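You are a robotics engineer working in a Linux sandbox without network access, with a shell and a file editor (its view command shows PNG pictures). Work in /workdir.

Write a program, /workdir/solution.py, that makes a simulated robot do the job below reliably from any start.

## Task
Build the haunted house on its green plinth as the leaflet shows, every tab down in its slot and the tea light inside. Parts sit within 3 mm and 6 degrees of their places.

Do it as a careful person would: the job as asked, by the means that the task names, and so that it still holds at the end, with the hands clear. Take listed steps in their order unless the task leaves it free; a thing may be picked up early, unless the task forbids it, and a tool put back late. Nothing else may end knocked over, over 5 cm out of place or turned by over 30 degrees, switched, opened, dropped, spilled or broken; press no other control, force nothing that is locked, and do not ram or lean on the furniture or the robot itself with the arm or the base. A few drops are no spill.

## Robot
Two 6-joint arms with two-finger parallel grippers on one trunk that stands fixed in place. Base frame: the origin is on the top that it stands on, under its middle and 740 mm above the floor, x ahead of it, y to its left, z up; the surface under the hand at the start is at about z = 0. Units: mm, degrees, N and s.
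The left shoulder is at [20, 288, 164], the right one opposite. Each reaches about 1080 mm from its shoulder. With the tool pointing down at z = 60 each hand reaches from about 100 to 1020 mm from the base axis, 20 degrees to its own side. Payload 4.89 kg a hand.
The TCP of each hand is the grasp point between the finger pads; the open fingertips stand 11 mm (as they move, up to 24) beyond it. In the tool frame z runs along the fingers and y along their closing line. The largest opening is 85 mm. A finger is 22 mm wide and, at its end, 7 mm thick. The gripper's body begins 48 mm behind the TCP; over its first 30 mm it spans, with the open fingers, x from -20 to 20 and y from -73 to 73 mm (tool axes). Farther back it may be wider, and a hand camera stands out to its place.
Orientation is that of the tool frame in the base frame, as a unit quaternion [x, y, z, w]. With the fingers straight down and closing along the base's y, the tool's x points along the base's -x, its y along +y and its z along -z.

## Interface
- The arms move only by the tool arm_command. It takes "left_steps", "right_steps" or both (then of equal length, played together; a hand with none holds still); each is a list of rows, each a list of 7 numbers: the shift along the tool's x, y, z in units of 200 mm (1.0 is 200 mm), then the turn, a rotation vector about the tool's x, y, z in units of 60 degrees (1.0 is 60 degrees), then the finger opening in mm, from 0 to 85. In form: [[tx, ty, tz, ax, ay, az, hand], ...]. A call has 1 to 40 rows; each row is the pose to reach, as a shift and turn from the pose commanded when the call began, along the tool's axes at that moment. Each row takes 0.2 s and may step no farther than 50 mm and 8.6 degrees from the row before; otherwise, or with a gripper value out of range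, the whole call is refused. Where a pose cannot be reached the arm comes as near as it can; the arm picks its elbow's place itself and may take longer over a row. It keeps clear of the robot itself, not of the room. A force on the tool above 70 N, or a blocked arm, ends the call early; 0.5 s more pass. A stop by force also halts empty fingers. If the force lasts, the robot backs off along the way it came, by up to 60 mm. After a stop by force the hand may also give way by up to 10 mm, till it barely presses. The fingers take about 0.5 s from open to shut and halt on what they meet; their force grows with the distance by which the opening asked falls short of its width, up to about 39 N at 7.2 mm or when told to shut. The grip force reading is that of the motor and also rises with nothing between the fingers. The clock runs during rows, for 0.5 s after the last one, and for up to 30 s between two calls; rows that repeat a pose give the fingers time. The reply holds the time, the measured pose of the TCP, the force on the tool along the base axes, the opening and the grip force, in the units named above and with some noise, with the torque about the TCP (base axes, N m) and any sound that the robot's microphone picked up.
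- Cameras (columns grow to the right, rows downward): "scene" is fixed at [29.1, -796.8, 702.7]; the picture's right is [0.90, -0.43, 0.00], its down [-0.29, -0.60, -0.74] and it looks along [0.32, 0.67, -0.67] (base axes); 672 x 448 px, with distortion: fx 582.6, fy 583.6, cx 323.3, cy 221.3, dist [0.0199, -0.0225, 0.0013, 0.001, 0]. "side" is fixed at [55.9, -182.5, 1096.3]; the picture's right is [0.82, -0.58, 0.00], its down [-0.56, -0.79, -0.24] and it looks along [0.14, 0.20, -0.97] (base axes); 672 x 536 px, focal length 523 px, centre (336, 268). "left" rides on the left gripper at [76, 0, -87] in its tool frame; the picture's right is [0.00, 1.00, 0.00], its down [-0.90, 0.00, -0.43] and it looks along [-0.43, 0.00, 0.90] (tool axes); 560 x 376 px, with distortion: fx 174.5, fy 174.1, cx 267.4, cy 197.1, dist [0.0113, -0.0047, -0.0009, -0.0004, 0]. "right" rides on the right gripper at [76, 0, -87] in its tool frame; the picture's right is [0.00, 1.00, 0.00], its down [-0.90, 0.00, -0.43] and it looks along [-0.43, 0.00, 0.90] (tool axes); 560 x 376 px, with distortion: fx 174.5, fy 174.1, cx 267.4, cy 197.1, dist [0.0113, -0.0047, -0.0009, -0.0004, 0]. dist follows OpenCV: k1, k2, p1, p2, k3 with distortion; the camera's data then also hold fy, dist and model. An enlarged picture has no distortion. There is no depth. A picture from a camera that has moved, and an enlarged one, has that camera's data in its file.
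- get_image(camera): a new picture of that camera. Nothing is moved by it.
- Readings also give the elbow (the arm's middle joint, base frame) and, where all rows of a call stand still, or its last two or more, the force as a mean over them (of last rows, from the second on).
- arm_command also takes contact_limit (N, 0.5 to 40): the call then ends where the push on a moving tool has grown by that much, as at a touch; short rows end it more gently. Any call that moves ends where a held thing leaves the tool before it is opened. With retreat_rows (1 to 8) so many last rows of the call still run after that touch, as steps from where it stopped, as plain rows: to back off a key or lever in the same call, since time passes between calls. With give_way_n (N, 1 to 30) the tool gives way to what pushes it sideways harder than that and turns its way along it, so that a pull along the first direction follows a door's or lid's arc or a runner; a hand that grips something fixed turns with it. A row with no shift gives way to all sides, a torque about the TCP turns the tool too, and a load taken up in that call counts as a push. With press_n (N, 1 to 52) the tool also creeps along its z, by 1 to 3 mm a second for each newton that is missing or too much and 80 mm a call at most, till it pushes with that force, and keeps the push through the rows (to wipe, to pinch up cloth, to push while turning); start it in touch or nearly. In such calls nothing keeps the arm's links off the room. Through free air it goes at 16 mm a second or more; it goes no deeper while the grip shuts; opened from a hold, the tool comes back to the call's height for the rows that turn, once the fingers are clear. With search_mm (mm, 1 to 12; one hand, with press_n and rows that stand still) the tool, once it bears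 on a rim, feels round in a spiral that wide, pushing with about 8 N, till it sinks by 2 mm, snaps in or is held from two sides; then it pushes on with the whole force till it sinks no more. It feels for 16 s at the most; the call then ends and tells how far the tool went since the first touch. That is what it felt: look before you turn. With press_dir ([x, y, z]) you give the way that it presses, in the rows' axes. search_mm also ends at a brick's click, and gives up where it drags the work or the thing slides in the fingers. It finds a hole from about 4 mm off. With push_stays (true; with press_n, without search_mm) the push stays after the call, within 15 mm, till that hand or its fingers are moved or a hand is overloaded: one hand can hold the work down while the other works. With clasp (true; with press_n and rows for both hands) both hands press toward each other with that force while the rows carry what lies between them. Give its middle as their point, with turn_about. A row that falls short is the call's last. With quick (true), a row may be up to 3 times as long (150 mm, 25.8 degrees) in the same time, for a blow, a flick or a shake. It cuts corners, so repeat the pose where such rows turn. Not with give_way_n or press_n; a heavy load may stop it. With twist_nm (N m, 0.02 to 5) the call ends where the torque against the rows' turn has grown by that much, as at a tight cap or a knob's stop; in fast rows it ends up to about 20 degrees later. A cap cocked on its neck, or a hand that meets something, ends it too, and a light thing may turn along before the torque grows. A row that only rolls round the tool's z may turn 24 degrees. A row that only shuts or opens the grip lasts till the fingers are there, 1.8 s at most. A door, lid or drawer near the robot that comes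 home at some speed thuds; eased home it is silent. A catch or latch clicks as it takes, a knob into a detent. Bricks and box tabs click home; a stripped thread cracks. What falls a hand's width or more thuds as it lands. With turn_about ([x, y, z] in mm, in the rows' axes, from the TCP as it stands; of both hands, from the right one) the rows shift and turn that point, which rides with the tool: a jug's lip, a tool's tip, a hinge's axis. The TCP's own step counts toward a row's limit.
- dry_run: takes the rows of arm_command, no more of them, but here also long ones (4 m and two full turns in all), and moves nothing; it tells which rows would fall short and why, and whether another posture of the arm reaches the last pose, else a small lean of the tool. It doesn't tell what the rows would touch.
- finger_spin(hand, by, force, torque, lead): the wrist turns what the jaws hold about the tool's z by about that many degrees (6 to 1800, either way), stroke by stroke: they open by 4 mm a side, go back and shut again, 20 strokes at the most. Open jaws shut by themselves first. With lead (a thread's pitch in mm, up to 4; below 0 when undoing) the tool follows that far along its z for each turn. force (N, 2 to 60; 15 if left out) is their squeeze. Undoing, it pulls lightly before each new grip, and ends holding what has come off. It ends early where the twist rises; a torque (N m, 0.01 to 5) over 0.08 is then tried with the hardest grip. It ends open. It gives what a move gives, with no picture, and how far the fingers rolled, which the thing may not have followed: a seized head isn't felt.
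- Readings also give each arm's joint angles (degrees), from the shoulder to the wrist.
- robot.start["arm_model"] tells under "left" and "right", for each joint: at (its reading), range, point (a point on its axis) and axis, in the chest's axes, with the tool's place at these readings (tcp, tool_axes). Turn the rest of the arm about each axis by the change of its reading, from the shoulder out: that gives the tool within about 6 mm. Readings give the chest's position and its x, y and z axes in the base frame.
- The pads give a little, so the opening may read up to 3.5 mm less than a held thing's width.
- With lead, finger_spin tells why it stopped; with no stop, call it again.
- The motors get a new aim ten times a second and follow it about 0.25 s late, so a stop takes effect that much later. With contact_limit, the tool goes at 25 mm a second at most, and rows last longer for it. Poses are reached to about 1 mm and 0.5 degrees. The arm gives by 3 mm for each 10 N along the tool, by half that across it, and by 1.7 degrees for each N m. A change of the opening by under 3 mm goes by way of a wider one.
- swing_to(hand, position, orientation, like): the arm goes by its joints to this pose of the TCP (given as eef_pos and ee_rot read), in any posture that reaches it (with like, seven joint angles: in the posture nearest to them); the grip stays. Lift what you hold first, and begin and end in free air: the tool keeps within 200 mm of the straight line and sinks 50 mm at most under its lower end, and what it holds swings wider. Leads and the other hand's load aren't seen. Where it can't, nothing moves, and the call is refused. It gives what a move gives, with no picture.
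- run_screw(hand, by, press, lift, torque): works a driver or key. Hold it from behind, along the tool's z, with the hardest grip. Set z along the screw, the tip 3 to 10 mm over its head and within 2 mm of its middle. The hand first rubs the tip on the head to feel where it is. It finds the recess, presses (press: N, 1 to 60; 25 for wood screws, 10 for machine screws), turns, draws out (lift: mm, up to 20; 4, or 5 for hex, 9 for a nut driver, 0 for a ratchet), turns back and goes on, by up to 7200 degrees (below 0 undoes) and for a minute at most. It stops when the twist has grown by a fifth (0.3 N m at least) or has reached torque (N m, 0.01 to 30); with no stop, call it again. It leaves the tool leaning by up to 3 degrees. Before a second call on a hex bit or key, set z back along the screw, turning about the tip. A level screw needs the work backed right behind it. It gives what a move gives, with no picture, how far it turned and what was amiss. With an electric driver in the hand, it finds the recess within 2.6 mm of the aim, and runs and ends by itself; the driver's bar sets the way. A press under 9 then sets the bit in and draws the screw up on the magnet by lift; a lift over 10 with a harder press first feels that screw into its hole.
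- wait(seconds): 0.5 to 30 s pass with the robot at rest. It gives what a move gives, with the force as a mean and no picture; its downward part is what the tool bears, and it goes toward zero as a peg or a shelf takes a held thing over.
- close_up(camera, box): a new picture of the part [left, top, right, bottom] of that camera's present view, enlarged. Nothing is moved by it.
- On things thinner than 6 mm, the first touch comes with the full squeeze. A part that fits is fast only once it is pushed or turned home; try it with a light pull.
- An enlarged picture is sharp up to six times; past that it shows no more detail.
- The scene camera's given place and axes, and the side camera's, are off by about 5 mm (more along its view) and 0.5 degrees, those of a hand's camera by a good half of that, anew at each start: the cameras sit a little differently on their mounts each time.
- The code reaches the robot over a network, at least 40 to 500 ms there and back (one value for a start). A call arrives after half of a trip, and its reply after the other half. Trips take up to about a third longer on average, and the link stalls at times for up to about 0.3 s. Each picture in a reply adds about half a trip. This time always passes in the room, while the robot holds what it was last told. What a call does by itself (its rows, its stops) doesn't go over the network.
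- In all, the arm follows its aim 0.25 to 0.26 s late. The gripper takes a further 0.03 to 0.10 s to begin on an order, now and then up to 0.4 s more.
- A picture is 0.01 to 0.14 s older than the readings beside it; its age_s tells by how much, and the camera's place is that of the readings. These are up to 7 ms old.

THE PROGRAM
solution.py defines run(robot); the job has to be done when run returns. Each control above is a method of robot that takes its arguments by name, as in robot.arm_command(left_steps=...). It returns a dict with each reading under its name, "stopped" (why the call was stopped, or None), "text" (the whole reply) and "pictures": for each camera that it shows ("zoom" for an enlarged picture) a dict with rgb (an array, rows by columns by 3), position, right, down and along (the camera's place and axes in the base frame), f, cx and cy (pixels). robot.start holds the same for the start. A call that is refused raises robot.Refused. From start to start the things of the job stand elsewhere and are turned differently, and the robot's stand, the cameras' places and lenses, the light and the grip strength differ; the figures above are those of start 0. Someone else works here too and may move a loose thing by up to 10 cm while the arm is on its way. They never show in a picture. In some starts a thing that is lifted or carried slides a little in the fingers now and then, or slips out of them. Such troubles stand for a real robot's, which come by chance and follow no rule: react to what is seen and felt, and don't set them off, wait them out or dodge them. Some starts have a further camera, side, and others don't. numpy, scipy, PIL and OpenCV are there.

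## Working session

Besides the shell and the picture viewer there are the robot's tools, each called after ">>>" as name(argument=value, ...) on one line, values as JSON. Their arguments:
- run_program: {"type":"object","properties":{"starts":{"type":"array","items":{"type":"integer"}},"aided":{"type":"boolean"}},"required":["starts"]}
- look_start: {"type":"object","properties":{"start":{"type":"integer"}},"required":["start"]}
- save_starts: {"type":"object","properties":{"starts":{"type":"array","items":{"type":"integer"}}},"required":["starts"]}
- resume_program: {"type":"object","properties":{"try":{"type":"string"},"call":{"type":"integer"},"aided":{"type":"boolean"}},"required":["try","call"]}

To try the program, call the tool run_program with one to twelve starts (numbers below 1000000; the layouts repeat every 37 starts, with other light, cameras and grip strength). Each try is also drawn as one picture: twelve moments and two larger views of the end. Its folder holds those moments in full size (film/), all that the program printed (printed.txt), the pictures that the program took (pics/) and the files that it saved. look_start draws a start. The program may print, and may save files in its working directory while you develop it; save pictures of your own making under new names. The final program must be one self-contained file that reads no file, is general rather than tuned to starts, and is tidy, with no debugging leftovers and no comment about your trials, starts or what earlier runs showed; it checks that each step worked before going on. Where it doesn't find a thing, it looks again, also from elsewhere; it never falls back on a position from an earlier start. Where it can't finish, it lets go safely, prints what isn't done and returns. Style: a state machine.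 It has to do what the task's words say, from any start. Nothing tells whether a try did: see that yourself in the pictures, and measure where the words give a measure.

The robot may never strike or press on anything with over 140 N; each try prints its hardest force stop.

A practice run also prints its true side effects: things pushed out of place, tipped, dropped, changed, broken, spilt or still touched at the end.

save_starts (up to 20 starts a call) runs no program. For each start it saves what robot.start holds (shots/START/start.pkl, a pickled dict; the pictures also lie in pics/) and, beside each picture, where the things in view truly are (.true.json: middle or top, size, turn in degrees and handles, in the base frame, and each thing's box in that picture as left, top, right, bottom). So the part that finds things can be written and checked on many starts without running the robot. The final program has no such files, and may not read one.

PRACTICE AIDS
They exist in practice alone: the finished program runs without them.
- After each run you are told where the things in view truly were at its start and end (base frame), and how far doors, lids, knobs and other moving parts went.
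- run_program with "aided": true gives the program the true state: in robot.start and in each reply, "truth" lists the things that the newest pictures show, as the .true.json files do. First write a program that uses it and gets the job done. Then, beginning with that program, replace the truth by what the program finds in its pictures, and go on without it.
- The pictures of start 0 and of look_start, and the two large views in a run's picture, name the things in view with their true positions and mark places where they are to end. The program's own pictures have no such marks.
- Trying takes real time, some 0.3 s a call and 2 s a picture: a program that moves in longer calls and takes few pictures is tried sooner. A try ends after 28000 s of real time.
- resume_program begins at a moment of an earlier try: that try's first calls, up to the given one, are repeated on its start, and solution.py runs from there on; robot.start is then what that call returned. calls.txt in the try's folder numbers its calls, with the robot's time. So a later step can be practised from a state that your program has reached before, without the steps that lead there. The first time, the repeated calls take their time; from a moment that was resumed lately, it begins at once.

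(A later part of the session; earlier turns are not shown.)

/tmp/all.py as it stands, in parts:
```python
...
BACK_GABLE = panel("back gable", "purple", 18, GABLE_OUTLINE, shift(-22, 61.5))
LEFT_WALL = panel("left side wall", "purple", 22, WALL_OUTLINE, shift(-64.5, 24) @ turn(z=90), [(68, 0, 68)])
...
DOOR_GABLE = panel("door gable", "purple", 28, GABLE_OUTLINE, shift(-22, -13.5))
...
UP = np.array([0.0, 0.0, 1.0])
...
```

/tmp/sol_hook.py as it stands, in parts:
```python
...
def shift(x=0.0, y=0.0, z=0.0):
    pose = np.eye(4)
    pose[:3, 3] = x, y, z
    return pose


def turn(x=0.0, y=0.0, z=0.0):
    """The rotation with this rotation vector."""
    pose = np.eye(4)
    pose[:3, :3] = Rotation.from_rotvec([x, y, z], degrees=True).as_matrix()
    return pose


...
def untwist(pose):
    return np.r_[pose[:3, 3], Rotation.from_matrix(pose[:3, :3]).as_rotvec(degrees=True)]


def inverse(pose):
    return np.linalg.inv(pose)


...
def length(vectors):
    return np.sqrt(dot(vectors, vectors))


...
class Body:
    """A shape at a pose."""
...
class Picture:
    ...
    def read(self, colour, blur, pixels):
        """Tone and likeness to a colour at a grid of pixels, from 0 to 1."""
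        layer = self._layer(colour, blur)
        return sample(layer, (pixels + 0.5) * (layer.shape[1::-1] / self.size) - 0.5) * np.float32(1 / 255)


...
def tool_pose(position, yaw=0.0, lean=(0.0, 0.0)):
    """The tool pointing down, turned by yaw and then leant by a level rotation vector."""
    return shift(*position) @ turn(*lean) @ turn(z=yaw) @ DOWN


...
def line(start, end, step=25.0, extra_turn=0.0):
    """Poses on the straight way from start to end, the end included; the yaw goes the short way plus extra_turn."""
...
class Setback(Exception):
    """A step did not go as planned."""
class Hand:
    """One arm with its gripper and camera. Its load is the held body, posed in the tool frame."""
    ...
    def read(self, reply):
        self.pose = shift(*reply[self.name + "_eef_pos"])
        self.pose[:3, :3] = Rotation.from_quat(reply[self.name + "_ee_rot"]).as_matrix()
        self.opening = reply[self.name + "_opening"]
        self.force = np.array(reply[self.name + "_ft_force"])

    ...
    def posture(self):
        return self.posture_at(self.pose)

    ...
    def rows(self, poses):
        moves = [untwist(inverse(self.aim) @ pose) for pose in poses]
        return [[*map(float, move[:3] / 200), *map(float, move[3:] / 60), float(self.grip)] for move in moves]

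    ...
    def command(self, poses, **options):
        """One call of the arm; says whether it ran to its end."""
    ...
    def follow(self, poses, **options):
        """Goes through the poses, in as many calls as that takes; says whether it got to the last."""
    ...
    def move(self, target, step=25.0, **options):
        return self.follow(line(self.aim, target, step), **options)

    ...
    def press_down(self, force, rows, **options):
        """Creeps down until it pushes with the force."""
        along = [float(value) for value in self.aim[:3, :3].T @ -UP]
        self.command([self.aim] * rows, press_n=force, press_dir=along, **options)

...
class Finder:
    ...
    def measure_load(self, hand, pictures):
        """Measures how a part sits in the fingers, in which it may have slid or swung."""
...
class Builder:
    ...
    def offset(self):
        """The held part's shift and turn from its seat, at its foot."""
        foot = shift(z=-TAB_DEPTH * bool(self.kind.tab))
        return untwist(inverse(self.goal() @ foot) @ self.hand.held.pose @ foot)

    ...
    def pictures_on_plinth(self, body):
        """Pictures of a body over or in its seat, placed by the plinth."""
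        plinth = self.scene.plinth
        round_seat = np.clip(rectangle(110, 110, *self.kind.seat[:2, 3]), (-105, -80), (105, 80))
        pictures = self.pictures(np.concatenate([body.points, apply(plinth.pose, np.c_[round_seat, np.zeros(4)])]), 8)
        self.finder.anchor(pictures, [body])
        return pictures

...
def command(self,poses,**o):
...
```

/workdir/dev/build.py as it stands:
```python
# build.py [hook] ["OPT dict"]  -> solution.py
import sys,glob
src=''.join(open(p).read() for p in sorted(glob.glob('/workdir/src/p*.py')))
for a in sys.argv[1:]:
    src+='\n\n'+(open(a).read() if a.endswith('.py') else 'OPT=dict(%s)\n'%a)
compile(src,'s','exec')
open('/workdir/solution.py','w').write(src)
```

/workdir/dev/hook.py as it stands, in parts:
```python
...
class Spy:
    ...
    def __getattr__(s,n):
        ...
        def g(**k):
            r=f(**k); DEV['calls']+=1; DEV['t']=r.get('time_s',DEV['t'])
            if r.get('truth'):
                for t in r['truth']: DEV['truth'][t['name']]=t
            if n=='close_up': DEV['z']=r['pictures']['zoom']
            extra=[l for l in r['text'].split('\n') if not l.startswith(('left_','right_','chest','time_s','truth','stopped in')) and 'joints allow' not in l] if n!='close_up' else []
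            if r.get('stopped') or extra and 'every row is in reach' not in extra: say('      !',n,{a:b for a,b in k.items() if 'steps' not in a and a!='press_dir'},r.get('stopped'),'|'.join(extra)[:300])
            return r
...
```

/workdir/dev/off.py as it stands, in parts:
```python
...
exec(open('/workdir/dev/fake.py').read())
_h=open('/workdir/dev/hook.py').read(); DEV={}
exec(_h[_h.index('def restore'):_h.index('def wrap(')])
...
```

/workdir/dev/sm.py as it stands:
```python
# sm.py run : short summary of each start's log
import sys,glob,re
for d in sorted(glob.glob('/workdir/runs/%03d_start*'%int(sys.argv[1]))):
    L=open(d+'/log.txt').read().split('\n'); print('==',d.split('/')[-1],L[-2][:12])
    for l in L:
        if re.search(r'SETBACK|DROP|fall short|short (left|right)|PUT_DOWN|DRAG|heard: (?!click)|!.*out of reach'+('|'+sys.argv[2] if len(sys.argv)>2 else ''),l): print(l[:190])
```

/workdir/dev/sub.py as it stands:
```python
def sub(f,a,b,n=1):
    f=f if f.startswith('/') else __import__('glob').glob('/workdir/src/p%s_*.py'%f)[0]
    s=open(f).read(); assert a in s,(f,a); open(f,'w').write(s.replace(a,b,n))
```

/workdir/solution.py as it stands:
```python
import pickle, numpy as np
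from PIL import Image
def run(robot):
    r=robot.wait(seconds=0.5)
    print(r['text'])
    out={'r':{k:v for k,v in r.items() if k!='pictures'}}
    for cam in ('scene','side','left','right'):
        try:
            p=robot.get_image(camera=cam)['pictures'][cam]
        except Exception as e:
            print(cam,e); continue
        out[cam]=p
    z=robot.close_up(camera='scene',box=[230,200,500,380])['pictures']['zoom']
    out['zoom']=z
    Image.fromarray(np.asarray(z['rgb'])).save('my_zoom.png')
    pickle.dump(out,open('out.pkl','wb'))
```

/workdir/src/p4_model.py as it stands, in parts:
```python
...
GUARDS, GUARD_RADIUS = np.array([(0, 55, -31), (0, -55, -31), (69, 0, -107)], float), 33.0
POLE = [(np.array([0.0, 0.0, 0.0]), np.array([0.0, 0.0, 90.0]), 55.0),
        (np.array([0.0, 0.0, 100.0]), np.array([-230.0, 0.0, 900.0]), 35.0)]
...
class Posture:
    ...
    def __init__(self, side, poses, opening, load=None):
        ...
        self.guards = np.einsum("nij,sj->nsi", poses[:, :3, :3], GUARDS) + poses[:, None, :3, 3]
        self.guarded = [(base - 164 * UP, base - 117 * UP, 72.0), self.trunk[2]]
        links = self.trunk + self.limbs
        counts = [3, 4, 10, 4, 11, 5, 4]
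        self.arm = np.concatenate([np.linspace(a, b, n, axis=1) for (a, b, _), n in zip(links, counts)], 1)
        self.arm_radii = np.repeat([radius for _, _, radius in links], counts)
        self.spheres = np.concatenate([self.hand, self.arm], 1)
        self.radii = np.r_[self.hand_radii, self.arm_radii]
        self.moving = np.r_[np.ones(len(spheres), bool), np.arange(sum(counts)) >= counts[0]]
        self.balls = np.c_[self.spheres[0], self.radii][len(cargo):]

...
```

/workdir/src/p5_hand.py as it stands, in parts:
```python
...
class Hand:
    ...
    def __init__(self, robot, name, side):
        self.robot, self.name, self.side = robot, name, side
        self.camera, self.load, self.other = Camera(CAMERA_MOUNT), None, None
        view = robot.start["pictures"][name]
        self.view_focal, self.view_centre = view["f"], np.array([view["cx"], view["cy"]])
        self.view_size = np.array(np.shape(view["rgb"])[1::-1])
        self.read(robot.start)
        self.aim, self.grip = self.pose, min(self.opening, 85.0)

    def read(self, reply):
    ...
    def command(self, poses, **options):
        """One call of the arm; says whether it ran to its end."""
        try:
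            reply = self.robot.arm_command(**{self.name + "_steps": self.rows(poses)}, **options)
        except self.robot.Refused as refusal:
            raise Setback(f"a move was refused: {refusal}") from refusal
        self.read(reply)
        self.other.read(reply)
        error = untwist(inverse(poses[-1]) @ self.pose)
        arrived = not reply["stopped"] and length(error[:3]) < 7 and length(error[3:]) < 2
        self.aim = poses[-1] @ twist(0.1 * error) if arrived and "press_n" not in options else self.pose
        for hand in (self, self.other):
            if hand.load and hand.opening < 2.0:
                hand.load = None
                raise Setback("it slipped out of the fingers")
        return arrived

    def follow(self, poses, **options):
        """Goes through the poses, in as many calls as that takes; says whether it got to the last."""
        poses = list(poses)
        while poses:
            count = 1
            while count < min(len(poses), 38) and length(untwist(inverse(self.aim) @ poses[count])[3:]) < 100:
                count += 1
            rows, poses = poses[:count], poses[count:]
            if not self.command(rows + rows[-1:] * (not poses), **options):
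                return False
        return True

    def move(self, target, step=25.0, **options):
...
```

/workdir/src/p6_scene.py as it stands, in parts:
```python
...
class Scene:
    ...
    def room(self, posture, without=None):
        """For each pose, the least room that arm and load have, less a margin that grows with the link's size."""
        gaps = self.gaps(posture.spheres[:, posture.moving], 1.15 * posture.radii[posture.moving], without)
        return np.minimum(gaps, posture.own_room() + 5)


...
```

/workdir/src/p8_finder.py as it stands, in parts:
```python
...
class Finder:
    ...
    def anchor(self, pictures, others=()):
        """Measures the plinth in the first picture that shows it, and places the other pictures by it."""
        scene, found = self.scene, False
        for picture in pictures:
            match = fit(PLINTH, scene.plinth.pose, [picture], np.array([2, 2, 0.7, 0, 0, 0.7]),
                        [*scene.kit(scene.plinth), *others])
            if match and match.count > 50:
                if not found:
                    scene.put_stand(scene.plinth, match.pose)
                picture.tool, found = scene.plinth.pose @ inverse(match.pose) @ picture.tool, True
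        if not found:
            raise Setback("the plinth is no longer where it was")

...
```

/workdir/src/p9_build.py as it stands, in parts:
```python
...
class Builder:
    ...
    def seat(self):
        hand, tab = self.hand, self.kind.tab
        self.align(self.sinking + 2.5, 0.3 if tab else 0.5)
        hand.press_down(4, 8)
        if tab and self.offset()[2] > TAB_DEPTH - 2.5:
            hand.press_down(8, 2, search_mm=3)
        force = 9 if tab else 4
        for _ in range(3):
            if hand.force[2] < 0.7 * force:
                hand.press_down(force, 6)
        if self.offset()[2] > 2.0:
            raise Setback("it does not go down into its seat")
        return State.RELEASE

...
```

View /workdir/runs/022_start19/my_zoom.png

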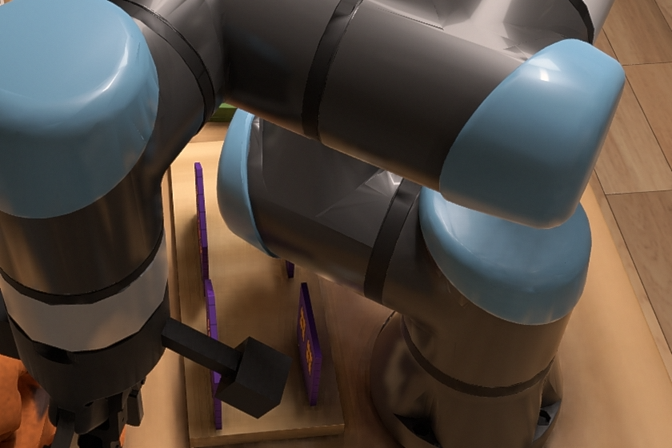

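```bash
cd /workdir; python3 - <<'EOF'
import pickle,numpy as np
o=pickle.load(open('runs/022_start19/out.pkl','rb')); print(o.keys())
for k in o:
    if k!='r': print(k,{a:b for a,b in o[k].items() if a!='rgb'},np.shape(o[k]['rgb']))
s=pickle.load(open('shots/19/start.pkl','rb'))
print(s['arm_model']['left'])
EOF
```

```text
dict_keys(['r', 'scene', 'side', 'left', 'right', 'zoom'])
scene {'position': array([272.8, 850.3, 805.7]), 'right': array([-0.9962,  0.0872,  0.    ]), 'down': array([ 0.0606,  0.6922, -0.7191]), 'along': array([-0.0627, -0.7164, -0.6949]), 'f': 433.5, 'cx': 323.3, 'cy': 221.3, 'fy': 434.2, 'dist': array([ 0.0199, -0.0225,  0.0013,  0.001 ,  0.    ]), 'model': 'radial', 'age_s': 0.034} (448, 672, 3)
side {'position': array([  34.1, -290.1, 1130.6]), 'right': array([ 0.9429, -0.333 ,  0.    ]), 'down': array([-0.3172, -0.8984, -0.3039]), 'along': array([ 0.1012,  0.2865, -0.9527]), 'f': 549.8, 'cx': 336.0, 'cy': 268.0, 'age_s': 0.043} (536, 672, 3)
left {'position': array([251.7, 584.2, 321.2]), 'right': array([ 0.3587,  0.9328, -0.0353]), 'down': array([ 0.8407, -0.3063,  0.4465]), 'along': array([ 0.4056, -0.1899, -0.8941]), 'f': 174.5, 'cx': 267.4, 'cy': 197.1, 'fy': 174.1, 'dist': array([ 0.0113, -0.0047, -0.0009, -0.0004,  0.    ]), 'model': 'radial', 'age_s': 0.026} (376, 560, 3)
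right {'position': array([ 235.5, -303.1,  418.3]), 'right': array([-0.9413,  0.3376,  0.0012]), 'down': array([0.3048, 0.8484, 0.4328]), 'along': array([ 0.145 ,  0.4078, -0.9014]), 'f': 174.5, 'cx': 267.4, 'cy': 197.1, 'fy': 174.1, 'dist': array([ 0.0113, -0.0047, -0.0009, -0.0004,  0.    ]), 'model': 'radial', 'age_s': 0.047} (376, 560, 3)
zoom {'position': array([272.8, 850.3, 805.7]), 'right': array([-0.9962,  0.0872,  0.    ]), 'down': array([ 0.0606,  0.6922, -0.7191]), 'along': array([-0.0627, -0.7164, -0.6949]), 'f': 1081.7, 'cx': 232.7, 'cy': 53.5, 'age_s': 0.025} (448, 672, 3)
{'at': [18.29, 9.39, 0.0, 86.93, 96.34, 89.99, 18.33], 'range': [[-170.0, 170.0], [-95.0, 112.0], [0.0, 0.0], [2.0, 164.0], [-66.0, 273.0], [-170.0, 170.0], [-175.0, 175.0]], 'point': [[60.0, 420.0, 0.0], [16.7, 289.0, 0.0], [16.7, 289.0, 0.0], [123.6, 391.6, 419.3], [493.6, 269.3, 376.2], [453.7, 148.7, 376.2], [548.7, 117.3, 276.2]], 'axis': [[0.0, 0.0, -1.0], [0.3139, 0.9495, 0.0], [0.0, 0.0, 0.0], [0.3139, 0.9495, 0.0], [-0.3139, -0.9495, 0.0], [0.9495, -0.3139, 0.0003], [-0.0003, 0.0003, 1.0]], 'slides': [False, False, False, False, False, False, False], 'tcp': [548.7, 117.2, 134.2], 'tool_axes': [[-1.0, -0.0006, -0.0003], [-0.0006, 1.0, -0.0003], [0.0003, -0.0003, -1.0]]}
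```

```bash
cd /workdir; cat > dev/e13.py <<'EOF'
def run(robot):
    L,R=Hand(robot,'left',1),Hand(robot,'right',-1); L.other,R.other=R,L
    def pose(r,h,z=330):
        r,h=np.radians([r,h]); dz=z+242-164-425*np.sin(r); out=425*np.cos(r)+np.sqrt(392**2-dz**2)
        ahead=np.array([np.cos(h),np.sin(h),0]); inward=np.array([np.sin(h),-np.cos(h),0])
        p=np.array([60,420,0])+(out+100)*ahead+134*inward; p[2]=z
        return tool_pose(p,np.degrees(h)-30)
    def truth():
        r=robot.get_image(camera='scene'); T={}
        for t in r['truth']:
            if any(k in t['name'] for k in ('wall','gable')): T[t['name']+str(int(t['middle'][1]>340))]=np.r_[t['middle'],t.get('turn',t.get('turn_deg',0))]
        return T
    print([t for t in robot.start['truth'] if 'gable' in t['name']][0])
    for r in (90,100,110,120,132,145):
        z=330 if r<130 else 420
        L.move(pose(min(r,110),10,z)); L.move(pose(r,10,z)); T0=truth()
        L.follow([pose(r,h,z) for h in range(11,24)])
        for h in np.arange(24,76,1.0):
            rep=robot.arm_command(left_steps=L.rows([pose(r,h,z)])); L.read(rep); L.aim=pose(r,h,z) if not rep['stopped'] else L.pose
            T=truth() if h%2==0 else T0
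            moved={k:(T[k]-T0[k]).round(1).tolist() for k in T if k in T0 and np.abs(T[k]-T0[k]).max()>.3}
            if 'leant' in rep['text'] or rep['stopped'] or moved:
                print(r,h,rep['left_joint angles'],rep['stopped'],[l for l in rep['text'].split('\n') if 'leant' in l],moved,{k:v.round(1).tolist() for k,v in T0.items()}); break
        else: print(r,'no contact')
        L.follow([pose(r,g,z) for g in np.arange(h-1,9,-2.)])
EOF
python3 dev/build.py dev/e13.py
```

```text
(no output)
```

>>> run_program(starts=[19], aided=true)

```text
start 19: the program crashed; ended at 5 s after 3 calls; force stops 0; side effects: none; picture: runs/023_start19/film.png
truly, at the start (base frame, mm): house plinth middle [207.0, 16.0, 15.0], turned 84.0 degrees; back gable middle [260.0, 400.0, 67.0], turned -90.0 degrees; side wall middle [186.0, 400.0, 44.0], turned -90.0 degrees; door gable middle [260.0, 280.0, 67.0], turned -90.0 degrees; bare tree middle [260.0, -315.0, 54.0], turned -90.0 degrees; ghost figure middle [260.0, -398.0, 41.0], turned -90.0 degrees; gravestone middle [186.0, -400.0, 32.0], turned -90.0 degrees; picket fence middle [186.0, -318.0, 27.0], turned -90.0 degrees; side wall middle [186.0, 280.0, 44.0], turned -90.0 degrees; battery tea light middle [265.0, 492.0, 18.0], turned 40.0 degrees; house roof middle [126.0, -186.0, 51.0], turned 74.0 degrees; haunted house leaflet middle [540.0, 45.0, 133.0], turned -81.0 degrees; purple t-shirt middle [432.0, -405.0, 36.0], its own corners (two of the hem, then the upper outer ends) [[433.0, -325.0, 2.0], [443.0, -397.0, 2.0], [340.0, -452.0, 1.0], [515.0, -350.0, 1.0]], the middle of its top edge [419.0, -487.0, 5.0], 19% lying open; figure holder middle [223.0, -280.0, 8.0],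 turned -90.0 degrees; orange t-shirt middle [428.0, 425.0, 36.0], its own corners (two of the hem, then the upper outer ends) [[427.0, 346.0, 2.0], [417.0, 418.0, 2.0], [520.0, 472.0, 1.0], [345.0, 370.0, 1.0]], the middle of its top edge [441.0, 507.0, 5.0], 20% lying open
truly, at the end (base frame, mm): house plinth middle [207.0, 16.0, 15.0], turned 84.0 degrees; back gable middle [260.0, 400.0, 67.0], turned -90.0 degrees; side wall middle [186.0, 400.0, 44.0], turned -90.0 degrees; door gable middle [260.0, 280.0, 67.0], turned -90.0 degrees; bare tree middle [260.0, -315.0, 54.0], turned -90.0 degrees; ghost figure middle [260.0, -398.0, 41.0], turned -90.0 degrees; gravestone middle [186.0, -400.0, 32.0], turned -90.0 degrees; picket fence middle [186.0, -318.0, 27.0], turned -90.0 degrees; side wall middle [186.0, 280.0, 44.0], turned -90.0 degrees; battery tea light middle [265.0, 492.0, 18.0], turned 40.0 degrees; house roof middle [126.0, -186.0, 51.0], turned 74.0 degrees; purple t-shirt middle [432.0, -405.0, 36.0], its own corners (two of the hem, then the upper outer ends) [[433.0, -325.0, 2.0], [443.0, -397.0, 2.0], [340.0, -452.0, 1.0], [515.0, -350.0, 1.0]], the middle of its top edge [419.0, -487.0, 5.0], 19% lying open; orange t-shirt middle [428.0, 425.0, 36.0], its own corners (two of the hem, then the upper outer ends) [[427.0, 346.0, 2.0], [417.0, 418.0, 2.0], [520.0, 472.0, 1.0], [345.0, 370.0, 1.0]], the middle of its top edge [441.0, 507.0, 5.0], 20% lying open; figure holder middle [223.0, -280.0, 8.0], turned -90.0 degrees; haunted house leaflet middle [540.0, 45.0, 133.0], turned -81.0 degrees
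{'name': 'back gable', 'centre': [260.0, 400.0, 67.0], 'size': [90.0, 5.0, 128.0], 'yaw': -90.0, 'tilt': 0, 'foot_top_z': [3.0, 131.0]}
Traceback (most recent call last):
  File "solution.py", line 1818, in run
    L.move(pose(min(r,110),10,z)); L.move(pose(r,10,z)); T0=truth()
                                                            ~~~~~^^
  File "solution.py", line 1813, in truth
    if any(k in t['name'] for k in ('wall','gable')): T[t['name']+str(int(t['middle'][1]>340))]=np.r_[t['middle'],t.get('turn',t.get('turn_deg',0))]
                                                                                                      ~^^^^^^^^^^
KeyError: 'middle'
```

```bash
cd /workdir; sed -i "s/T\[t\['name'\]+str(int(t\['middle'\]\[1\]>340))\]=np.r_\[t\['middle'\],t.get('turn',t.get('turn_deg',0))\]/T[t['name']+str(int(t['centre'][1]>340))]=np.r_[t['centre'],t['yaw']]/; /print(\[t for t in robot.start/d" dev/e13.py; python3 dev/build.py dev/e13.py
```

```text
(no output)
```

>>> run_program(starts=[19], aided=true)

```text
start 19: the program ran to its end; ended at 284 s after 254 calls; force stops 0; side effects: none; picture: runs/024_start19/film.png
truly, at the start (base frame, mm): house plinth middle [207.0, 16.0, 15.0], turned 84.0 degrees; back gable middle [260.0, 400.0, 67.0], turned -90.0 degrees; side wall middle [186.0, 400.0, 44.0], turned -90.0 degrees; door gable middle [260.0, 280.0, 67.0], turned -90.0 degrees; bare tree middle [260.0, -315.0, 54.0], turned -90.0 degrees; ghost figure middle [260.0, -398.0, 41.0], turned -90.0 degrees; gravestone middle [186.0, -400.0, 32.0], turned -90.0 degrees; picket fence middle [186.0, -318.0, 27.0], turned -90.0 degrees; side wall middle [186.0, 280.0, 44.0], turned -90.0 degrees; battery tea light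 middle [265.0, 492.0, 18.0], turned 40.0 degrees; house roof middle [126.0, -186.0, 51.0], turned 74.0 degrees; haunted house leaflet middle [540.0, 45.0, 133.0], turned -81.0 degrees; purple t-shirt middle [432.0, -405.0, 36.0], its own corners (two of the hem, then the upper outer ends) [[433.0, -325.0, 2.0], [443.0, -397.0, 2.0], [340.0, -452.0, 1.0], [515.0, -350.0, 1.0]], the middle of its top edge [419.0, -487.0, 5.0], 19% lying open; figure holder middle [223.0, -280.0, 8.0], turned -90.0 degrees; orange t-shirt middle [428.0, 425.0, 36.0], its own corners (two of the hem, then the upper outer ends) [[427.0, 346.0, 2.0], [417.0, 418.0, 2.0], [520.0, 472.0, 1.0], [345.0, 370.0, 1.0]], the middle of its top edge [441.0, 507.0, 5.0], 20% lying open
truly, at the end (base frame, mm): house plinth middle [207.0, 16.0, 15.0], turned 84.0 degrees; back gable middle [260.0, 400.0, 67.0], turned -90.0 degrees; side wall middle [186.0, 400.0, 44.0], turned -90.0 degrees; door gable middle [260.0, 280.0, 67.0], turned -90.0 degrees; bare tree middle [260.0, -315.0, 54.0], turned -90.0 degrees; ghost figure middle [260.0, -398.0, 41.0], turned -90.0 degrees; gravestone middle [186.0, -400.0, 32.0], turned -90.0 degrees; picket fence middle [186.0, -318.0, 27.0], turned -90.0 degrees; side wall middle [186.0, 280.0, 44.0], turned -90.0 degrees; battery tea light middle [265.0, 492.0, 18.0], turned 40.0 degrees; house roof middle [126.0, -186.0, 51.0], turned 74.0 degrees; purple t-shirt middle [432.0, -405.0, 36.0], its own corners (two of the hem, then the upper outer ends) [[433.0, -325.0, 2.0], [443.0, -397.0, 2.0], [340.0, -452.0, 1.0], [515.0, -350.0, 1.0]], the middle of its top edge [419.0, -487.0, 5.0], 19% lying open; figure holder middle [223.0, -280.0, 8.0], turned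 -90.0 degrees; wall holder middle [223.0, 300.0, 8.0], turned -90.0 degrees
90 43.0 [-42.8, 0.1, 0.0, 92.3, 92.7, 89.9, -30.2] None ['the left upper arm leant on something, up to 4 N'] {} {'back gable1': [260.0, 400.0, 67.0, -90.0], 'side wall1': [186.0, 400.0, 44.0, -90.0], 'door gable0': [260.0, 280.0, 67.0, -90.0], 'side wall0': [186.0, 280.0, 44.0, -90.0]}
100 42.0 [-42.3, -9.8, 0.0, 101.4, 91.5, 89.7, -30.4] None ['the left upper arm leant on something, up to 5 N'] {} {'back gable1': [260.0, 400.0, 67.0, -90.0], 'side wall1': [186.0, 400.0, 44.0, -90.0], 'door gable0': [260.0, 280.0, 67.0, -90.0], 'side wall0': [186.0, 280.0, 44.0, -90.0], 'wall holder0': [223.0, 300.0, 8.0, -90.0]}
110 42.0 [-42.2, -20.0, 0.0, 108.8, 88.7, 89.7, -30.3] None [] {'side wall0': [0.0, 0.0, -1.0, 0.0]} {'back gable1': [260.0, 400.0, 67.0, -90.0], 'side wall1': [186.0, 400.0, 44.0, -90.0], 'door gable0': [260.0, 280.0, 67.0, -90.0], 'side wall0': [186.0, 280.0, 44.0, -90.0], 'wall holder0': [223.0, 300.0, 8.0, -90.0]}
120 46.0 [-46.0, -29.7, 0.0, 114.0, 84.2, 89.8, -29.9] None ['the left upper arm leant on something, up to 7 N'] {'side wall0': [1.0, 1.0, 2.0, 0.0]} {'back gable1': [260.0, 400.0, 67.0, -90.0], 'side wall1': [186.0, 400.0, 44.0, -90.0], 'door gable0': [260.0, 280.0, 67.0, -90.0], 'side wall0': [186.0, 280.0, 43.0, -90.0], 'wall holder0': [223.0, 300.0, 8.0, -90.0]}
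132 54.0 [-54.0, -42.0, 0.0, 104.4, 62.5, 89.8, -30.0] None ['the left upper arm leant on something, up to 4 N'] {'side wall0': [0.0, 0.0, 1.0, 0.0]} {'back gable1': [260.0, 400.0, 67.0, -90.0], 'side wall1': [186.0, 400.0, 44.0, -90.0], 'door gable0': [260.0, 280.0, 67.0, -90.0], 'side wall0': [186.0, 279.0, 43.0, -90.0], 'wall holder0': [223.0, 300.0, 8.0, -90.0]}
145 59.0 [-56.9, -54.8, 0.0, 104.8, 50.3, 89.9, -28.2] None ['the left upper arm leant on something, up to 21 N'] {} {'back gable1': [260.0, 400.0, 67.0, -90.0], 'side wall1': [186.0, 400.0, 44.0, -90.0], 'door gable0': [260.0, 280.0, 67.0, -90.0], 'side wall0': [186.0, 279.0, 44.0, -90.0], 'wall holder0': [223.0, 300.0, 8.0, -90.0]}
```

```bash
cd /workdir; cat > /tmp/x1.py <<'EOF'
exec(open('/workdir/dev/lib.py').read())
things={'w0':Body(LEFT_WALL.shape,shift(186,280,16)@turn(z=90)),'w1':Body(LEFT_WALL.shape,shift(186,400,16)@turn(z=90)),'door':Body(DOOR_GABLE.shape,shift(260,280,16)@turn(z=90)),'back':Body(BACK_GABLE.shape,shift(260,400,16)@turn(z=90))}
def local(h,q,p):
    h,q=np.radians([h,q]); ahead=np.array([np.cos(h),np.sin(h),0]); inward=np.array([np.sin(h),-np.cos(h),0])
    s=np.array([60,420,164])+138*inward; u=np.cos(q)*UP+np.sin(q)*ahead; w=np.cos(q)*ahead-np.sin(q)*UP
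    return np.c_[(p-s)@inward,(p-s)@u,(p-s)@w]
C=[(42.8,0.1),(42.3,-9.8),(42.2,-20),(46,-29.7),(54,-42),(56.9,-54.8),(55.3,-31.4)]
for h,q in C:
    print(h,q)
    for n,b in things.items():
        l=local(h,q,b.points); d=np.hypot(np.maximum(np.abs(l[:,0])-45,0),np.hypot(l[:,1],l[:,2])); k=d.argmin(); k2=length(l).argmin()
        print('   ',n,l[k].round(),'d',d[k].round(),'| nearest',l[k2].round(),length(l[k2]).round())
EOF
python3 /tmp/x1.py
```

```text
42.8 0.1
    w0 [ 43. -80.   0.] d 80.0 | nearest [ 25. -80.  18.] 86.0
    w1 [-15. -80.  55.] d 97.0 | nearest [-14. -80.  55.] 98.0
    door [ 98. -34.  51.] d 81.0 | nearest [ 96. -37.  52.] 115.0
    back [ 39. -72. 105.] d 127.0 | nearest [ 28. -57. 115.] 131.0
42.3 -9.8
    w0 [ 45. -79. -13.] d 80.0 | nearest [ 24. -82.   5.] 86.0
    w1 [-16. -88.  41.] d 98.0 | nearest [-14. -88.  41.] 99.0
    door [ 98. -43.  46.] d 82.0 | nearest [ 98. -43.  46.] 116.0
    back [ 38. -89.  93.] d 128.0 | nearest [ 27. -76. 105.] 133.0
42.2 -20
    w0 [ 45. -75. -27.] d 80.0 | nearest [ 24. -82.  -9.] 86.0
    w1 [-16. -94.  25.] d 98.0 | nearest [-14. -94.  25.] 99.0
    door [ 97. -50.  38.] d 82.0 | nearest [ 97. -50.  38.] 116.0
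    back [  38. -104.   76.] d 129.0 | nearest [ 27. -93.  90.] 133.0
46 -29.7
    w0 [ 33. -70. -39.] d 80.0 | nearest [ 25. -74. -32.] 84.0
    w1 [-12. -93.   2.] d 93.0 | nearest [-11. -93.   2.] 94.0
    door [100. -48.  16.] d 75.0 | nearest [ 97. -54.  16.] 112.0
    back [  43. -108.   50.] d 119.0 | nearest [  33. -100.   67.] 125.0
54 -42
    w0 [ 27. -52. -62.] d 81.0 | nearest [ 25. -51. -63.] 85.0
    w1 [ -5. -79. -32.] d 85.0 | nearest [ -5. -79. -32.] 85.0
    door [103. -28. -20.] d 68.0 | nearest [ 96. -44. -21.] 108.0
    back [ 49. -97.  19.] d 99.0 | nearest [ 42. -94.  35.] 109.0
56.9 -54.8
    w0 [ 26. -30. -77.] d 82.0 | nearest [ 24. -29. -77.] 86.0
    w1 [ -4. -65. -52.] d 83.0 | nearest [ -4. -65. -52.] 83.0
    door [102. -16. -34.] d 68.0 | nearest [ 95. -32. -38.] 107.0
    back [ 51. -91.  -5.] d 91.0 | nearest [ 45. -92.  11.] 103.0
55.3 -31.4
    w0 [ 27. -61. -54.] d 81.0 | nearest [ 25. -60. -55.] 85.0
    w1 [ -5. -82. -19.] d 84.0 | nearest [ -5. -82. -19.] 84.0
    door [103. -28. -19.] d 68.0 | nearest [ 96. -44. -17.] 107.0
    back [ 51. -89.  33.] d 95.0 | nearest [ 44. -84.  48.] 106.0
```

```bash
cd /workdir; cat dev/sub.py; cat /tmp/t7.py; cat dev/fake.py; for s in 34 16 19 8; do grep -B3 -h 'RELEASE' runs/021_start$s/log.txt | grep 'press_n\|RELEASE' | sed 's/^ *[0-9]* c[0-9]* *//' | awk '/RELEASE/{print line, $0; line=""; next}{gsub(/\[ /,"["); gsub(/  +/," "); split($0,a,"off "); split(a[2],b," "); split($0,f,"F "); split(f[2],g," "); line=line " |" $2 " z=" b[3] " F=" g[1] "," g[2] "," g[3]}'; done
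```

```text
def sub(f,a,b,n=1):
    f=f if f.startswith('/') else __import__('glob').glob('/workdir/src/p%s_*.py'%f)[0]
    s=open(f).read(); assert a in s,(f,a); open(f,'w').write(s.replace(a,b,n))
exec(open('/workdir/dev/lib.py').read())
exec(open('/workdir/dev/fake.py').read())
for s in map(int,sys.argv[1:]):
    try: scene,D,hands,T=fake(s)
    except KeyError as e: print(s,'missing',e); continue
    P=Planner(scene,hands); out=[]; t=time.time()
    for k in STEPS:
        p=P.picking(k,[])
        if not p: out.append(k.name[:5]+':NONE')
        else: out.append('%s:%s%s w%d l%d c%.1f'%(k.name[:5],p.hand.name[0],'' if p.direct else '*HAND*',p.grasp.width,40*lean_cost(p.pose@p.grasp.pose),p.cost))
        scene.take_out(k,scene.seat(k)); scene.plinth.seats[k]=k.seat
    print(s,round(time.time()-t),'|'.join(out),flush=True)
class FakeRobot:
    def __init__(s,start): s.start=start
def fake(s):
    d,T=load_start(s); r=FakeRobot(d)
    L,R=Hand(r,'left',1),Hand(r,'right',-1); L.other,R.other=R,L
    scene=Scene(); P=lambda n,z: shift(*T[n]['centre'][:2],z)@turn(z=T[n]['yaw'])
    scene.put_stand(scene.plinth,P('house plinth',24))
    for st,n,alt in zip(scene.stands[1:],('wall holder','figure holder'),((BACK_GABLE,'back gable'),(TREE,'bare tree'))):
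        scene.put_stand(st,P(n,16) if n in T else P(alt[1],16)@inverse(st.seats[alt[0]]))
    scene.parts[ROOF].pose=P('house roof',T['house roof']['centre'][2]+15.2); scene.parts[TEA_LIGHT].pose=P('battery tea light',T['battery tea light']['centre'][2]-18)
    Lf=T.get('haunted house leaflet',dict(centre=[600,0],yaw=-90)); scene.leaflet.pose=shift(*Lf['centre'][:2])@turn(z=Lf['yaw']+90)@shift(-95.5); scene.wall.pose=shift(scene.leaflet.pose[0,3])
    for c,n in zip(scene.cloths,('purple t-shirt','orange t-shirt')):
        if n in T: c.pose=shift(*T[n]['centre'][:2])
    return scene,Driver(scene),(L,R),T
 |4} z=-0.45 F=[0.3,-0.2,4.7] RELEASE TEA LIGHT
 |4} z=3.65 F=[-0.1,-0.5,-0.7] |9} z=0.05 F=[0.8,0.6,8.6] RELEASE BACK GABLE
 |4} z=8.18 F=[1.1,0.,0.2] |9} z=-0.02 F=[-0.7,1.6,8.1] RELEASE LEFT SIDE WALL
 |arm_command z= F=,, |8, z=-0.34 F=[-0.3,1.,0.3] |9} z=-0.34 F=[-0.7,-1.8,8.3] RELEASE RIGHT SIDE WALL
 |4} z=6.96 F=[0.9,-0.1,-0.7] |9} z=-0.43 F=[-1.8,1.7,9.5] RELEASE DOOR GABLE
 |4} z=-0.17 F=[0.4,0.2,3.2] RELEASE ROOF
 |4} z=4.43 F=[0.7,-0.2,0.5] |9} z=0.03 F=[-1.2,-1.8,9.2] RELEASE GHOST
 |4} z=5.39 F=[0.6,-0.3,-0.2] |9} z=0.79 F=[-2.2,-1.6,8.7] RELEASE TREE
 |4} z=5.09 F=[0.1,0.1,0.3] |9} z=1.01 F=[-1.8,1.4,8.9] RELEASE FENCE
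 |arm_command z= F=,, |8, z=0.26 F=[-0.1,1.1,0.3] |9} z=0.17 F=[-2.,-1.9,8.7] RELEASE GRAVESTONE
 |4} z=0.27 F=[-1.,-0.9,3. RELEASE TEA LIGHT
 |4} z=3.81 F=[-0.5,0.,-0.7] |9} z=-0.19 F=[1.4,0.4,7.4] RELEASE BACK GABLE
 |arm_command z= F=,, |8, z=-0.27 F=[-1.1,0.1,0.2] |9} z=-0.37 F=[-2.2,1.9,7.1] RELEASE LEFT SIDE WALL
 |4} z=9.05 F=[1.,-0.4,0.6] |9} z=-0.34 F=[-1.6,-0.9,9.5] RELEASE RIGHT SIDE WALL
 |4} z=5.43 F=[0.2,-0.9,-1. |9} z=-0.07 F=[-1.6,0.7,9.3] RELEASE DOOR GABLE
 |4} z=-0.14 F=[-2.1,0.1,5.4] RELEASE ROOF
 |4} z=6.12 F=[-0.1,-0.1,-0.7] |9} z=-0.18 F=[-2.7,-1.4,8.4] RELEASE GHOST
 |4} z=6.56 F=[0.2,-0.3,0.5] |9} z=0.46 F=[-2.3,-1.5,10. RELEASE TREE
 |4} z=6.1 F=[0.9,2.7,0.5] |9} z=0.09 F=[-1.2,1.8,9.9] RELEASE FENCE
 |4} z=4.98 F=[-1.1,0.2,-0.1] |9} z=-0.2 F=[-1.3,-0.6,8.5] RELEASE GRAVESTONE
 |4} z=-0.27 F=[1.2,0.,2. |arm_command z= F=,, |4} z=-0.27 F=[-0.4,-0.4,2.9] RELEASE TEA LIGHT
 |4} z=4.82 F=[0.6,-0.3,-0.3] |arm_command z= F=,, |9} z=1.15 F=[-0.7,-0.3,8.4] RELEASE BACK GABLE
 |4} z=8.38 F=[0.2,0.3,-0.5] |arm_command z= F=,, |9} z=0.37 F=[-2.4,2.3,8.5] RELEASE LEFT SIDE WALL
 |4} z=8.33 F=[-0.6,0.7,0.1] |arm_command z= F=,, |9} z=-0.11 F=[1.3,0.9,9.2] RELEASE RIGHT SIDE WALL
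 |4} z=5.97 F=[-0.6,-1.1,-0.2] |arm_command z= F=,, |9} z=0.47 F=[-1.3,1.9,8.1] RELEASE DOOR GABLE
 |arm_command z= F=,, |4} z=-0.28 F=[-0.3,-0.4,5.5] RELEASE ROOF
 |4} z=4.52 F=[-0.3,0.,-0.3] |arm_command z= F=,, |9} z=0.12 F=[-0.6,-1.3,8. RELEASE GHOST
 |4} z=6.63 F=[0.5,0.6,-0.3] |arm_command z= F=,, |9} z=0.43 F=[0.4,1.7,8.5] RELEASE TREE
 |8, z=-0.63 F=[0.1,-0.4,0.4] |arm_command z= F=,, |9} z=-0.73 F=[-1.7,2.8,8.3] RELEASE FENCE
 |4} z=5.71 F=[0.1,0.7,-0.1] |arm_command z= F=,, |9} z=0.02 F=[-2.6,2.6,9.4] RELEASE GRAVESTONE
 |4} z=0.03 F=[-1.8,1.3,5.9] RELEASE TEA LIGHT
 |4} z=5.73 F=[-0.1,0.2,-0.5] |9} z=0.03 F=[-1.1,1.4,7.9] RELEASE BACK GABLE
 |4} z=4.44 F=[0.6,-0.7,0. |9} z=-0.06 F=[-1.6,0.7,9.1] RELEASE LEFT SIDE WALL
 |4} z=7.15 F=[0.2,0.5,-0.2] |9} z=0.35 F=[-2.,-3.,7.9] RELEASE RIGHT SIDE WALL
 |4} z=6.48 F=[0.2,1.2,-0.3] |9} z=-0.42 F=[1.9,2.2,7.9] RELEASE DOOR GABLE
 |4} z=-0.1 F=[-0.5,-0.1,2.7] |4} z=-0.1 F=[-0.3,0.2,3.1] RELEASE ROOF
 |4} z=6.88 F=[-0.4,-0.2,-1. |9} z=-0.12 F=[-0.4,-2.9,8.5] RELEASE GHOST
 |4} z=6.06 F=[-1.2,0.8,0.2] |9} z=0.06 F=[-1.2,-1.2,8.4] RELEASE TREE
 |4} z=5.85 F=[0.9,1.1,0. |9} z=0.55 F=[-1.,-2.,8.1] RELEASE FENCE
 |4} z=6.34 F=[1.2,0.5,0.6] |9} z=0.12 F=[-0.7,0.4,9.2] RELEASE GRAVESTONE
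```

```bash
cd /workdir; python3 - <<'EOF'
exec(open('dev/sub.py').read())
sub('4','''        self.moving = np.r_[np.ones(len(spheres), bool), np.arange(sum(counts)) >= counts[0]]
''','''        self.berths = np.r_[1.15 * self.hand_radii, np.repeat(LINK_BERTHS, counts)]
''')
sub('4','''POLE = [''','''LINK_BERTHS = [0.0, 70.0, 88.0, 88.0, 60.0, 60.0, 60.0]  # how far things have to be from each link, from the foot on
POLE = [''')
sub('6','''        """For each pose, the least room that arm and load have, less a margin that grows with the link's size."""
        gaps = self.gaps(posture.spheres[:, posture.moving], 1.15 * posture.radii[posture.moving], without)
''','''        """For each pose, the least room that arm and load have."""
        moving = posture.berths > 0
        gaps = self.gaps(posture.spheres[:, moving], posture.berths[moving], without)
''')
sub('5','''        self.read(reply)
        self.other.read(reply)
        error''','''        self.read(reply)
        self.other.read(reply)
        self.blocked = "blocked" in (reply["stopped"] or "")
        error''')
sub('5','''        self.aim, self.grip = self.pose, min(self.opening, 85.0)
''','''        self.aim, self.grip, self.blocked = self.pose, min(self.opening, 85.0), False
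''')
sub('5','''            rows, poses = poses[:count], poses[count:]
            if not self.command(rows + rows[-1:] * (not poses), **options):
                return False
        return True
''','''            start, rows, poses = self.aim, poses[:count], poses[count:]
            if not self.command(rows + rows[-1:] * (not poses), **options):
                if self.blocked:
                    self.retrace([start, *rows])
                    raise Setback("the arm met something")
                return False
        return True

    def retrace(self, way):
        """Goes back a little along a way on which the arm was stopped."""
        reached = np.argmin([length(untwist(inverse(self.pose) @ pose)) for pose in way])
        self.command(line(self.aim, way[max(reached - 3, 0)]))
''')
sub('8','match.count > 50:','match.count > 30:')
sub('9','''        if self.offset()[2] > 2.0:
            raise Setback("it does not go down into its seat")
''','''        if 1.5 < self.offset()[2] < self.sinking - 2.5:
            hand.press_down(2 * force, 4)
            self.finder.measure_load(hand, self.pictures_on_plinth(hand.held))
        if self.offset()[2] > 2.0:
            raise Setback("it does not go down into its seat")
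''')
EOF
export OMP_NUM_THREADS=1; (python3 /tmp/t7.py 19 0 2 4 6 8 10 12 14 16 18 20 22 24 26 28 30 32 34 > /tmp/o1.txt 2>&1 &  python3 /tmp/t7.py 1 3 5 7 9 11 13 15 17 21 23 25 27 29 31 33 35 36 > /tmp/o2.txt 2>&1; wait); cat /tmp/o1.txt /tmp/o2.txt | sort -n | sed 's/ w[0-9]*//g'
```

```text
0 4 tea l:l l0 c3.5|back :l l0 c0.4|left :l l0 c0.3|right:r l0 c1.5|door :l l0 c0.4|roof:r l0 c1.0|ghost:r l0 c0.3|tree:r l0 c0.6|fence:r l15 c3.0|grave:r l15 c2.5
1 23 tea l:l l0 c3.5|back :l l0 c0.4|left :l l0 c0.3|right:r l15 c1.7|door :l l0 c0.4|roof:r l0 c1.0|ghost:r l0 c0.4|tree:r l0 c0.6|fence:l l0 c3.1|grave:r l15 c2.6
2 5 tea l:r l0 c3.5|back :l l0 c0.4|left :l l0 c0.3|right:r l0 c2.2|door :l l0 c0.4|roof:r l0 c0.9|ghost:r l0 c0.4|tree:r l0 c0.7|fence:l l0 c2.7|grave:r l15 c2.8
3 5 tea l:r l0 c3.5|back :l l0 c0.4|left :l l0 c0.3|right:l l15 c1.3|door :l l0 c0.4|roof:r l0 c0.9|ghost:r l0 c0.4|tree:r l0 c0.7|fence:r l15 c3.1|grave:r l15 c2.6
4 6 tea l:l l0 c3.6|back :l l0 c0.4|left :l l0 c0.3|right:l l15 c1.3|door :l l0 c0.4|roof:r l0 c1.0|ghost:r l0 c0.3|tree:r l0 c0.6|fence:r l15 c3.1|grave:r l15 c2.6
5 6 tea l:l l0 c3.5|back :l l0 c0.4|left :l l0 c0.3|right:r l0 c2.0|door :l l0 c0.4|roof:r l0 c1.0|ghost:r l0 c0.3|tree:r l0 c0.7|fence:r l15 c3.0|grave:r l15 c2.5
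6 27 tea l:r l15 c7.3|back :l l0 c0.4|left :l l0 c0.3|right:r l0 c2.0|door :l l0 c0.4|roof:r l0 c0.9|ghost:r l0 c0.4|tree:r l0 c0.7|fence:r l15 c3.1|grave:r l15 c2.6
7 7 tea l:l l0 c3.5|back :l l0 c0.4|left :l l0 c0.3|right:r l0 c2.0|door :l l0 c0.4|roof:r l0 c0.9|ghost:r l0 c0.3|tree:r l0 c0.7|fence:r l15 c3.0|grave:r l15 c2.6
8 8 tea l:l l0 c3.5|back :l l0 c0.4|left :l l0 c0.3|right:r l0 c2.0|door :l l0 c0.4|roof:r l15 c2.1|ghost:r l0 c0.4|tree:r l0 c0.7|fence:r l15 c2.9|grave:r l15 c2.5
9 11 tea l:l l0 c3.5|back :l l0 c0.4|left :r l0 c0.9|right:r l15 c4.4|door :l l0 c0.5|roof:r l0 c0.9|ghost:r l0 c0.5|tree:r l0 c0.6|fence:l l0 c3.0|grave:r l15 c2.4
10 20 tea l:l l59 c7.6|back :l l0 c0.4|left :l l0 c0.4|right:r l0 c2.0|door :l l0 c0.4|roof:r l0 c1.0|ghost:r l0 c0.4|tree:r l0 c0.7|fence:r l15 c3.1|grave:r l15 c2.6
11 5 tea l:l l0 c3.5|back :l l0 c0.4|left :l l0 c0.3|right:l l15 c1.3|door :l l0 c0.4|roof:r l0 c1.0|ghost:r l0 c0.3|tree:r l0 c0.7|fence:r l15 c3.1|grave:r l15 c2.6
12 7 tea l:l l0 c3.5|back :l l0 c0.4|left :l l0 c0.3|right:r l0 c2.1|door :l l0 c0.5|roof:r l0 c1.1|ghost:r l0 c0.5|tree:r l0 c0.6|fence:r l15 c3.0|grave:r l15 c2.7
13 20 tea l:r l0 c6.3|back :l l0 c0.4|left :l l0 c0.3|right:r l0 c2.0|door :l l0 c0.4|roof:r l0 c0.9|ghost:r l0 c0.4|tree:r l0 c0.7|fence:r l15 c2.9|grave:r l15 c2.5
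14 6 tea l:l l0 c3.5|back :l l0 c0.4|left :l l0 c0.3|right:r l0 c2.0|door :l l0 c0.4|roof:r l0 c0.9|ghost:r l0 c0.5|tree:r l0 c0.6|fence:l l0 c3.1|grave:r l15 c2.7
15 8 tea l:l l0 c3.5|back :l l0 c0.4|left :l l0 c0.3|right:l l30 c3.3|door :l l0 c0.5|roof:r l0 c1.0|ghost:r l0 c0.5|tree:r l0 c0.6|fence:r l15 c3.0|grave:r l15 c2.7
16 46 tea l:r l14 c7.8|back :l l0 c0.4|left :l l0 c0.3|right:r l15 c1.5|door :l l0 c0.4|roof:l l0 c1.0|ghost:r l0 c0.5|tree:r l0 c0.6|fence:r l15 c3.0|grave:r l15 c2.6
17 8 tea l:l l0 c3.5|back :l l0 c0.4|left :l l0 c0.3|right:r l0 c2.0|door :l l0 c0.4|roof:r l0 c1.0|ghost:r l0 c0.4|tree:r l0 c0.7|fence:r l15 c3.1|grave:r l15 c2.6
18 7 tea l:l l0 c3.6|back :l l0 c0.4|left :l l0 c0.3|right:r l0 c2.0|door :l l0 c0.4|roof:r l0 c1.0|ghost:r l0 c0.4|tree:r l0 c0.6|fence:r l15 c3.1|grave:r l15 c2.6
19 38 tea l:r l14 c6.3|back :l l0 c1.6|left :l l15 c1.2|right:l l30 c5.5|door :l l0 c0.4|roof:r l0 c1.0|ghost:r l0 c1.1|tree:r l0 c0.6|fence:l l0 c3.6|grave:r l45 c4.2
20 6 tea l:l l0 c3.5|back :l l0 c0.4|left :l l15 c1.3|right:r l15 c3.0|door :l l0 c0.4|roof:r l0 c1.0|ghost:r l0 c0.3|tree:r l0 c0.6|fence:l l0 c3.1|grave:r l15 c2.4
21 6 tea l:l l0 c3.5|back :l l0 c0.4|left :l l0 c0.3|right:r l0 c2.0|door :l l0 c0.4|roof:r l0 c0.9|ghost:r l0 c0.4|tree:r l0 c0.7|fence:r l15 c3.1|grave:r l15 c2.6
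22 7 tea l:l l0 c3.5|back :l l0 c0.4|left :l l0 c0.3|right:l l30 c2.4|door :l l0 c0.4|roof:r l0 c0.9|ghost:r l0 c0.4|tree:r l0 c0.7|fence:r l15 c3.1|grave:r l15 c2.6
23 6 tea l:l l0 c3.5|back :l l0 c0.4|left :l l0 c0.3|right:r l0 c2.0|door :l l0 c0.4|roof:r l0 c1.0|ghost:r l0 c0.3|tree:r l0 c0.7|fence:r l15 c3.0|grave:r l15 c2.6
24 22 tea l:r l15 c8.1|back :l l0 c0.4|left :l l0 c0.3|right:r l0 c2.0|door :l l0 c0.4|roof:r l0 c1.0|ghost:r l0 c0.4|tree:r l0 c0.6|fence:r l15 c3.0|grave:r l15 c2.6
25 6 tea l:l l0 c3.5|back :l l0 c0.4|left :l l0 c0.3|right:r l15 c1.9|door :l l0 c0.4|roof:r l0 c0.9|ghost:r l0 c0.5|tree:r l0 c0.6|fence:r l15 c3.0|grave:r l15 c2.7
26 8 tea l:l l0 c3.6|back :l l0 c0.4|left :l l0 c0.3|right:r l0 c2.0|door :l l0 c0.4|roof:r l0 c0.9|ghost:r l0 c0.3|tree:r l0 c0.7|fence:r l15 c3.0|grave:r l15 c2.6
27 6 tea l:l l0 c3.5|back :l l0 c0.4|left :l l0 c0.3|right:r l0 c2.1|door :l l0 c0.5|roof:r l0 c1.0|ghost:r l0 c0.5|tree:r l0 c0.6|fence:r l15 c3.0|grave:r l15 c2.5
28 10 tea l:l l15 c4.6|back :l l0 c0.4|left :l l0 c0.3|right:r l15 c1.9|door :l l0 c0.4|roof:r l30 c3.2|ghost:r l0 c0.4|tree:r l0 c0.7|fence:r l15 c3.1|grave:r l15 c2.6
29 6 tea l:l l0 c3.5|back :l l0 c0.4|left :l l0 c0.3|right:l l29 c2.8|door :l l0 c0.4|roof:r l0 c1.0|ghost:r l0 c0.4|tree:r l0 c0.7|fence:r l15 c2.9|grave:r l15 c2.5
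30 6 tea l:l l0 c3.5|back :l l0 c0.4|left :l l15 c1.2|right:r l15 c3.0|door :l l0 c0.4|roof:r l0 c1.0|ghost:r l0 c0.5|tree:r l0 c0.6|fence:r l0 c2.7|grave:r l15 c2.3
31 6 tea l:l l0 c3.5|back :l l0 c0.4|left :l l0 c0.3|right:l l30 c2.3|door :l l0 c0.4|roof:r l0 c0.9|ghost:r l0 c0.4|tree:r l0 c0.7|fence:r l15 c3.1|grave:r l15 c2.6
32 5 tea l:l l0 c3.5|back :l l0 c0.4|left :l l0 c0.3|right:l l15 c1.2|door :l l0 c0.5|roof:r l0 c0.9|ghost:r l0 c0.4|tree:r l0 c0.6|fence:r l15 c3.1|grave:r l15 c2.6
33 7 tea l:l l0 c3.5|back :l l0 c0.4|left :l l0 c0.3|right:r l0 c2.0|door :l l0 c0.4|roof:l l0 c0.9|ghost:r l0 c0.4|tree:r l0 c0.7|fence:r l15 c3.1|grave:r l15 c2.6
34 29 tea l:r l15 c9.0|back :l l0 c0.4|left :l l0 c0.3|right:r l15 c2.0|door :l l0 c0.4|roof:r l0 c0.9|ghost:r l0 c0.3|tree:r l0 c0.6|fence:l l0 c3.4|grave:r l15 c2.5
35 17 tea l:l l15 c4.7|back :l l0 c0.4|left :l l15 c1.2|right:r l15 c3.1|door :l l0 c0.4|roof:r l0 c0.9|ghost:r l0 c0.8|tree:r l0 c0.6|fence:l l0 c3.0|grave:r l15 c2.4
36 7 tea l:l l0 c4.1|back :l l0 c0.4|left :l l0 c0.3|right:r l0 c2.0|door :l l0 c0.4|roof:r l0 c1.0|ghost:r l0 c0.3|tree:r l0 c0.7|fence:r l15 c3.0|grave:r l15 c2.6
```

```bash
cd /workdir; sed -i "s/|PUT_DOWN|DRAG|/|PUT_DOWN|leant|DRAG|/" dev/sm.py; python3 - <<'EOF'
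exec(open('dev/sub.py').read())
sub('/workdir/dev/hook.py',"'stopped in'))","'stopped in','hardest','stops so far'))")
EOF
python3 dev/build.py dev/hook.py "most=10"; (for i in $(seq 1 100); do free -m | awk '/Mem/{print $3}'; sleep 30; done > /tmp/mem.txt 2>&1 &)
```

```text
(no output)
```

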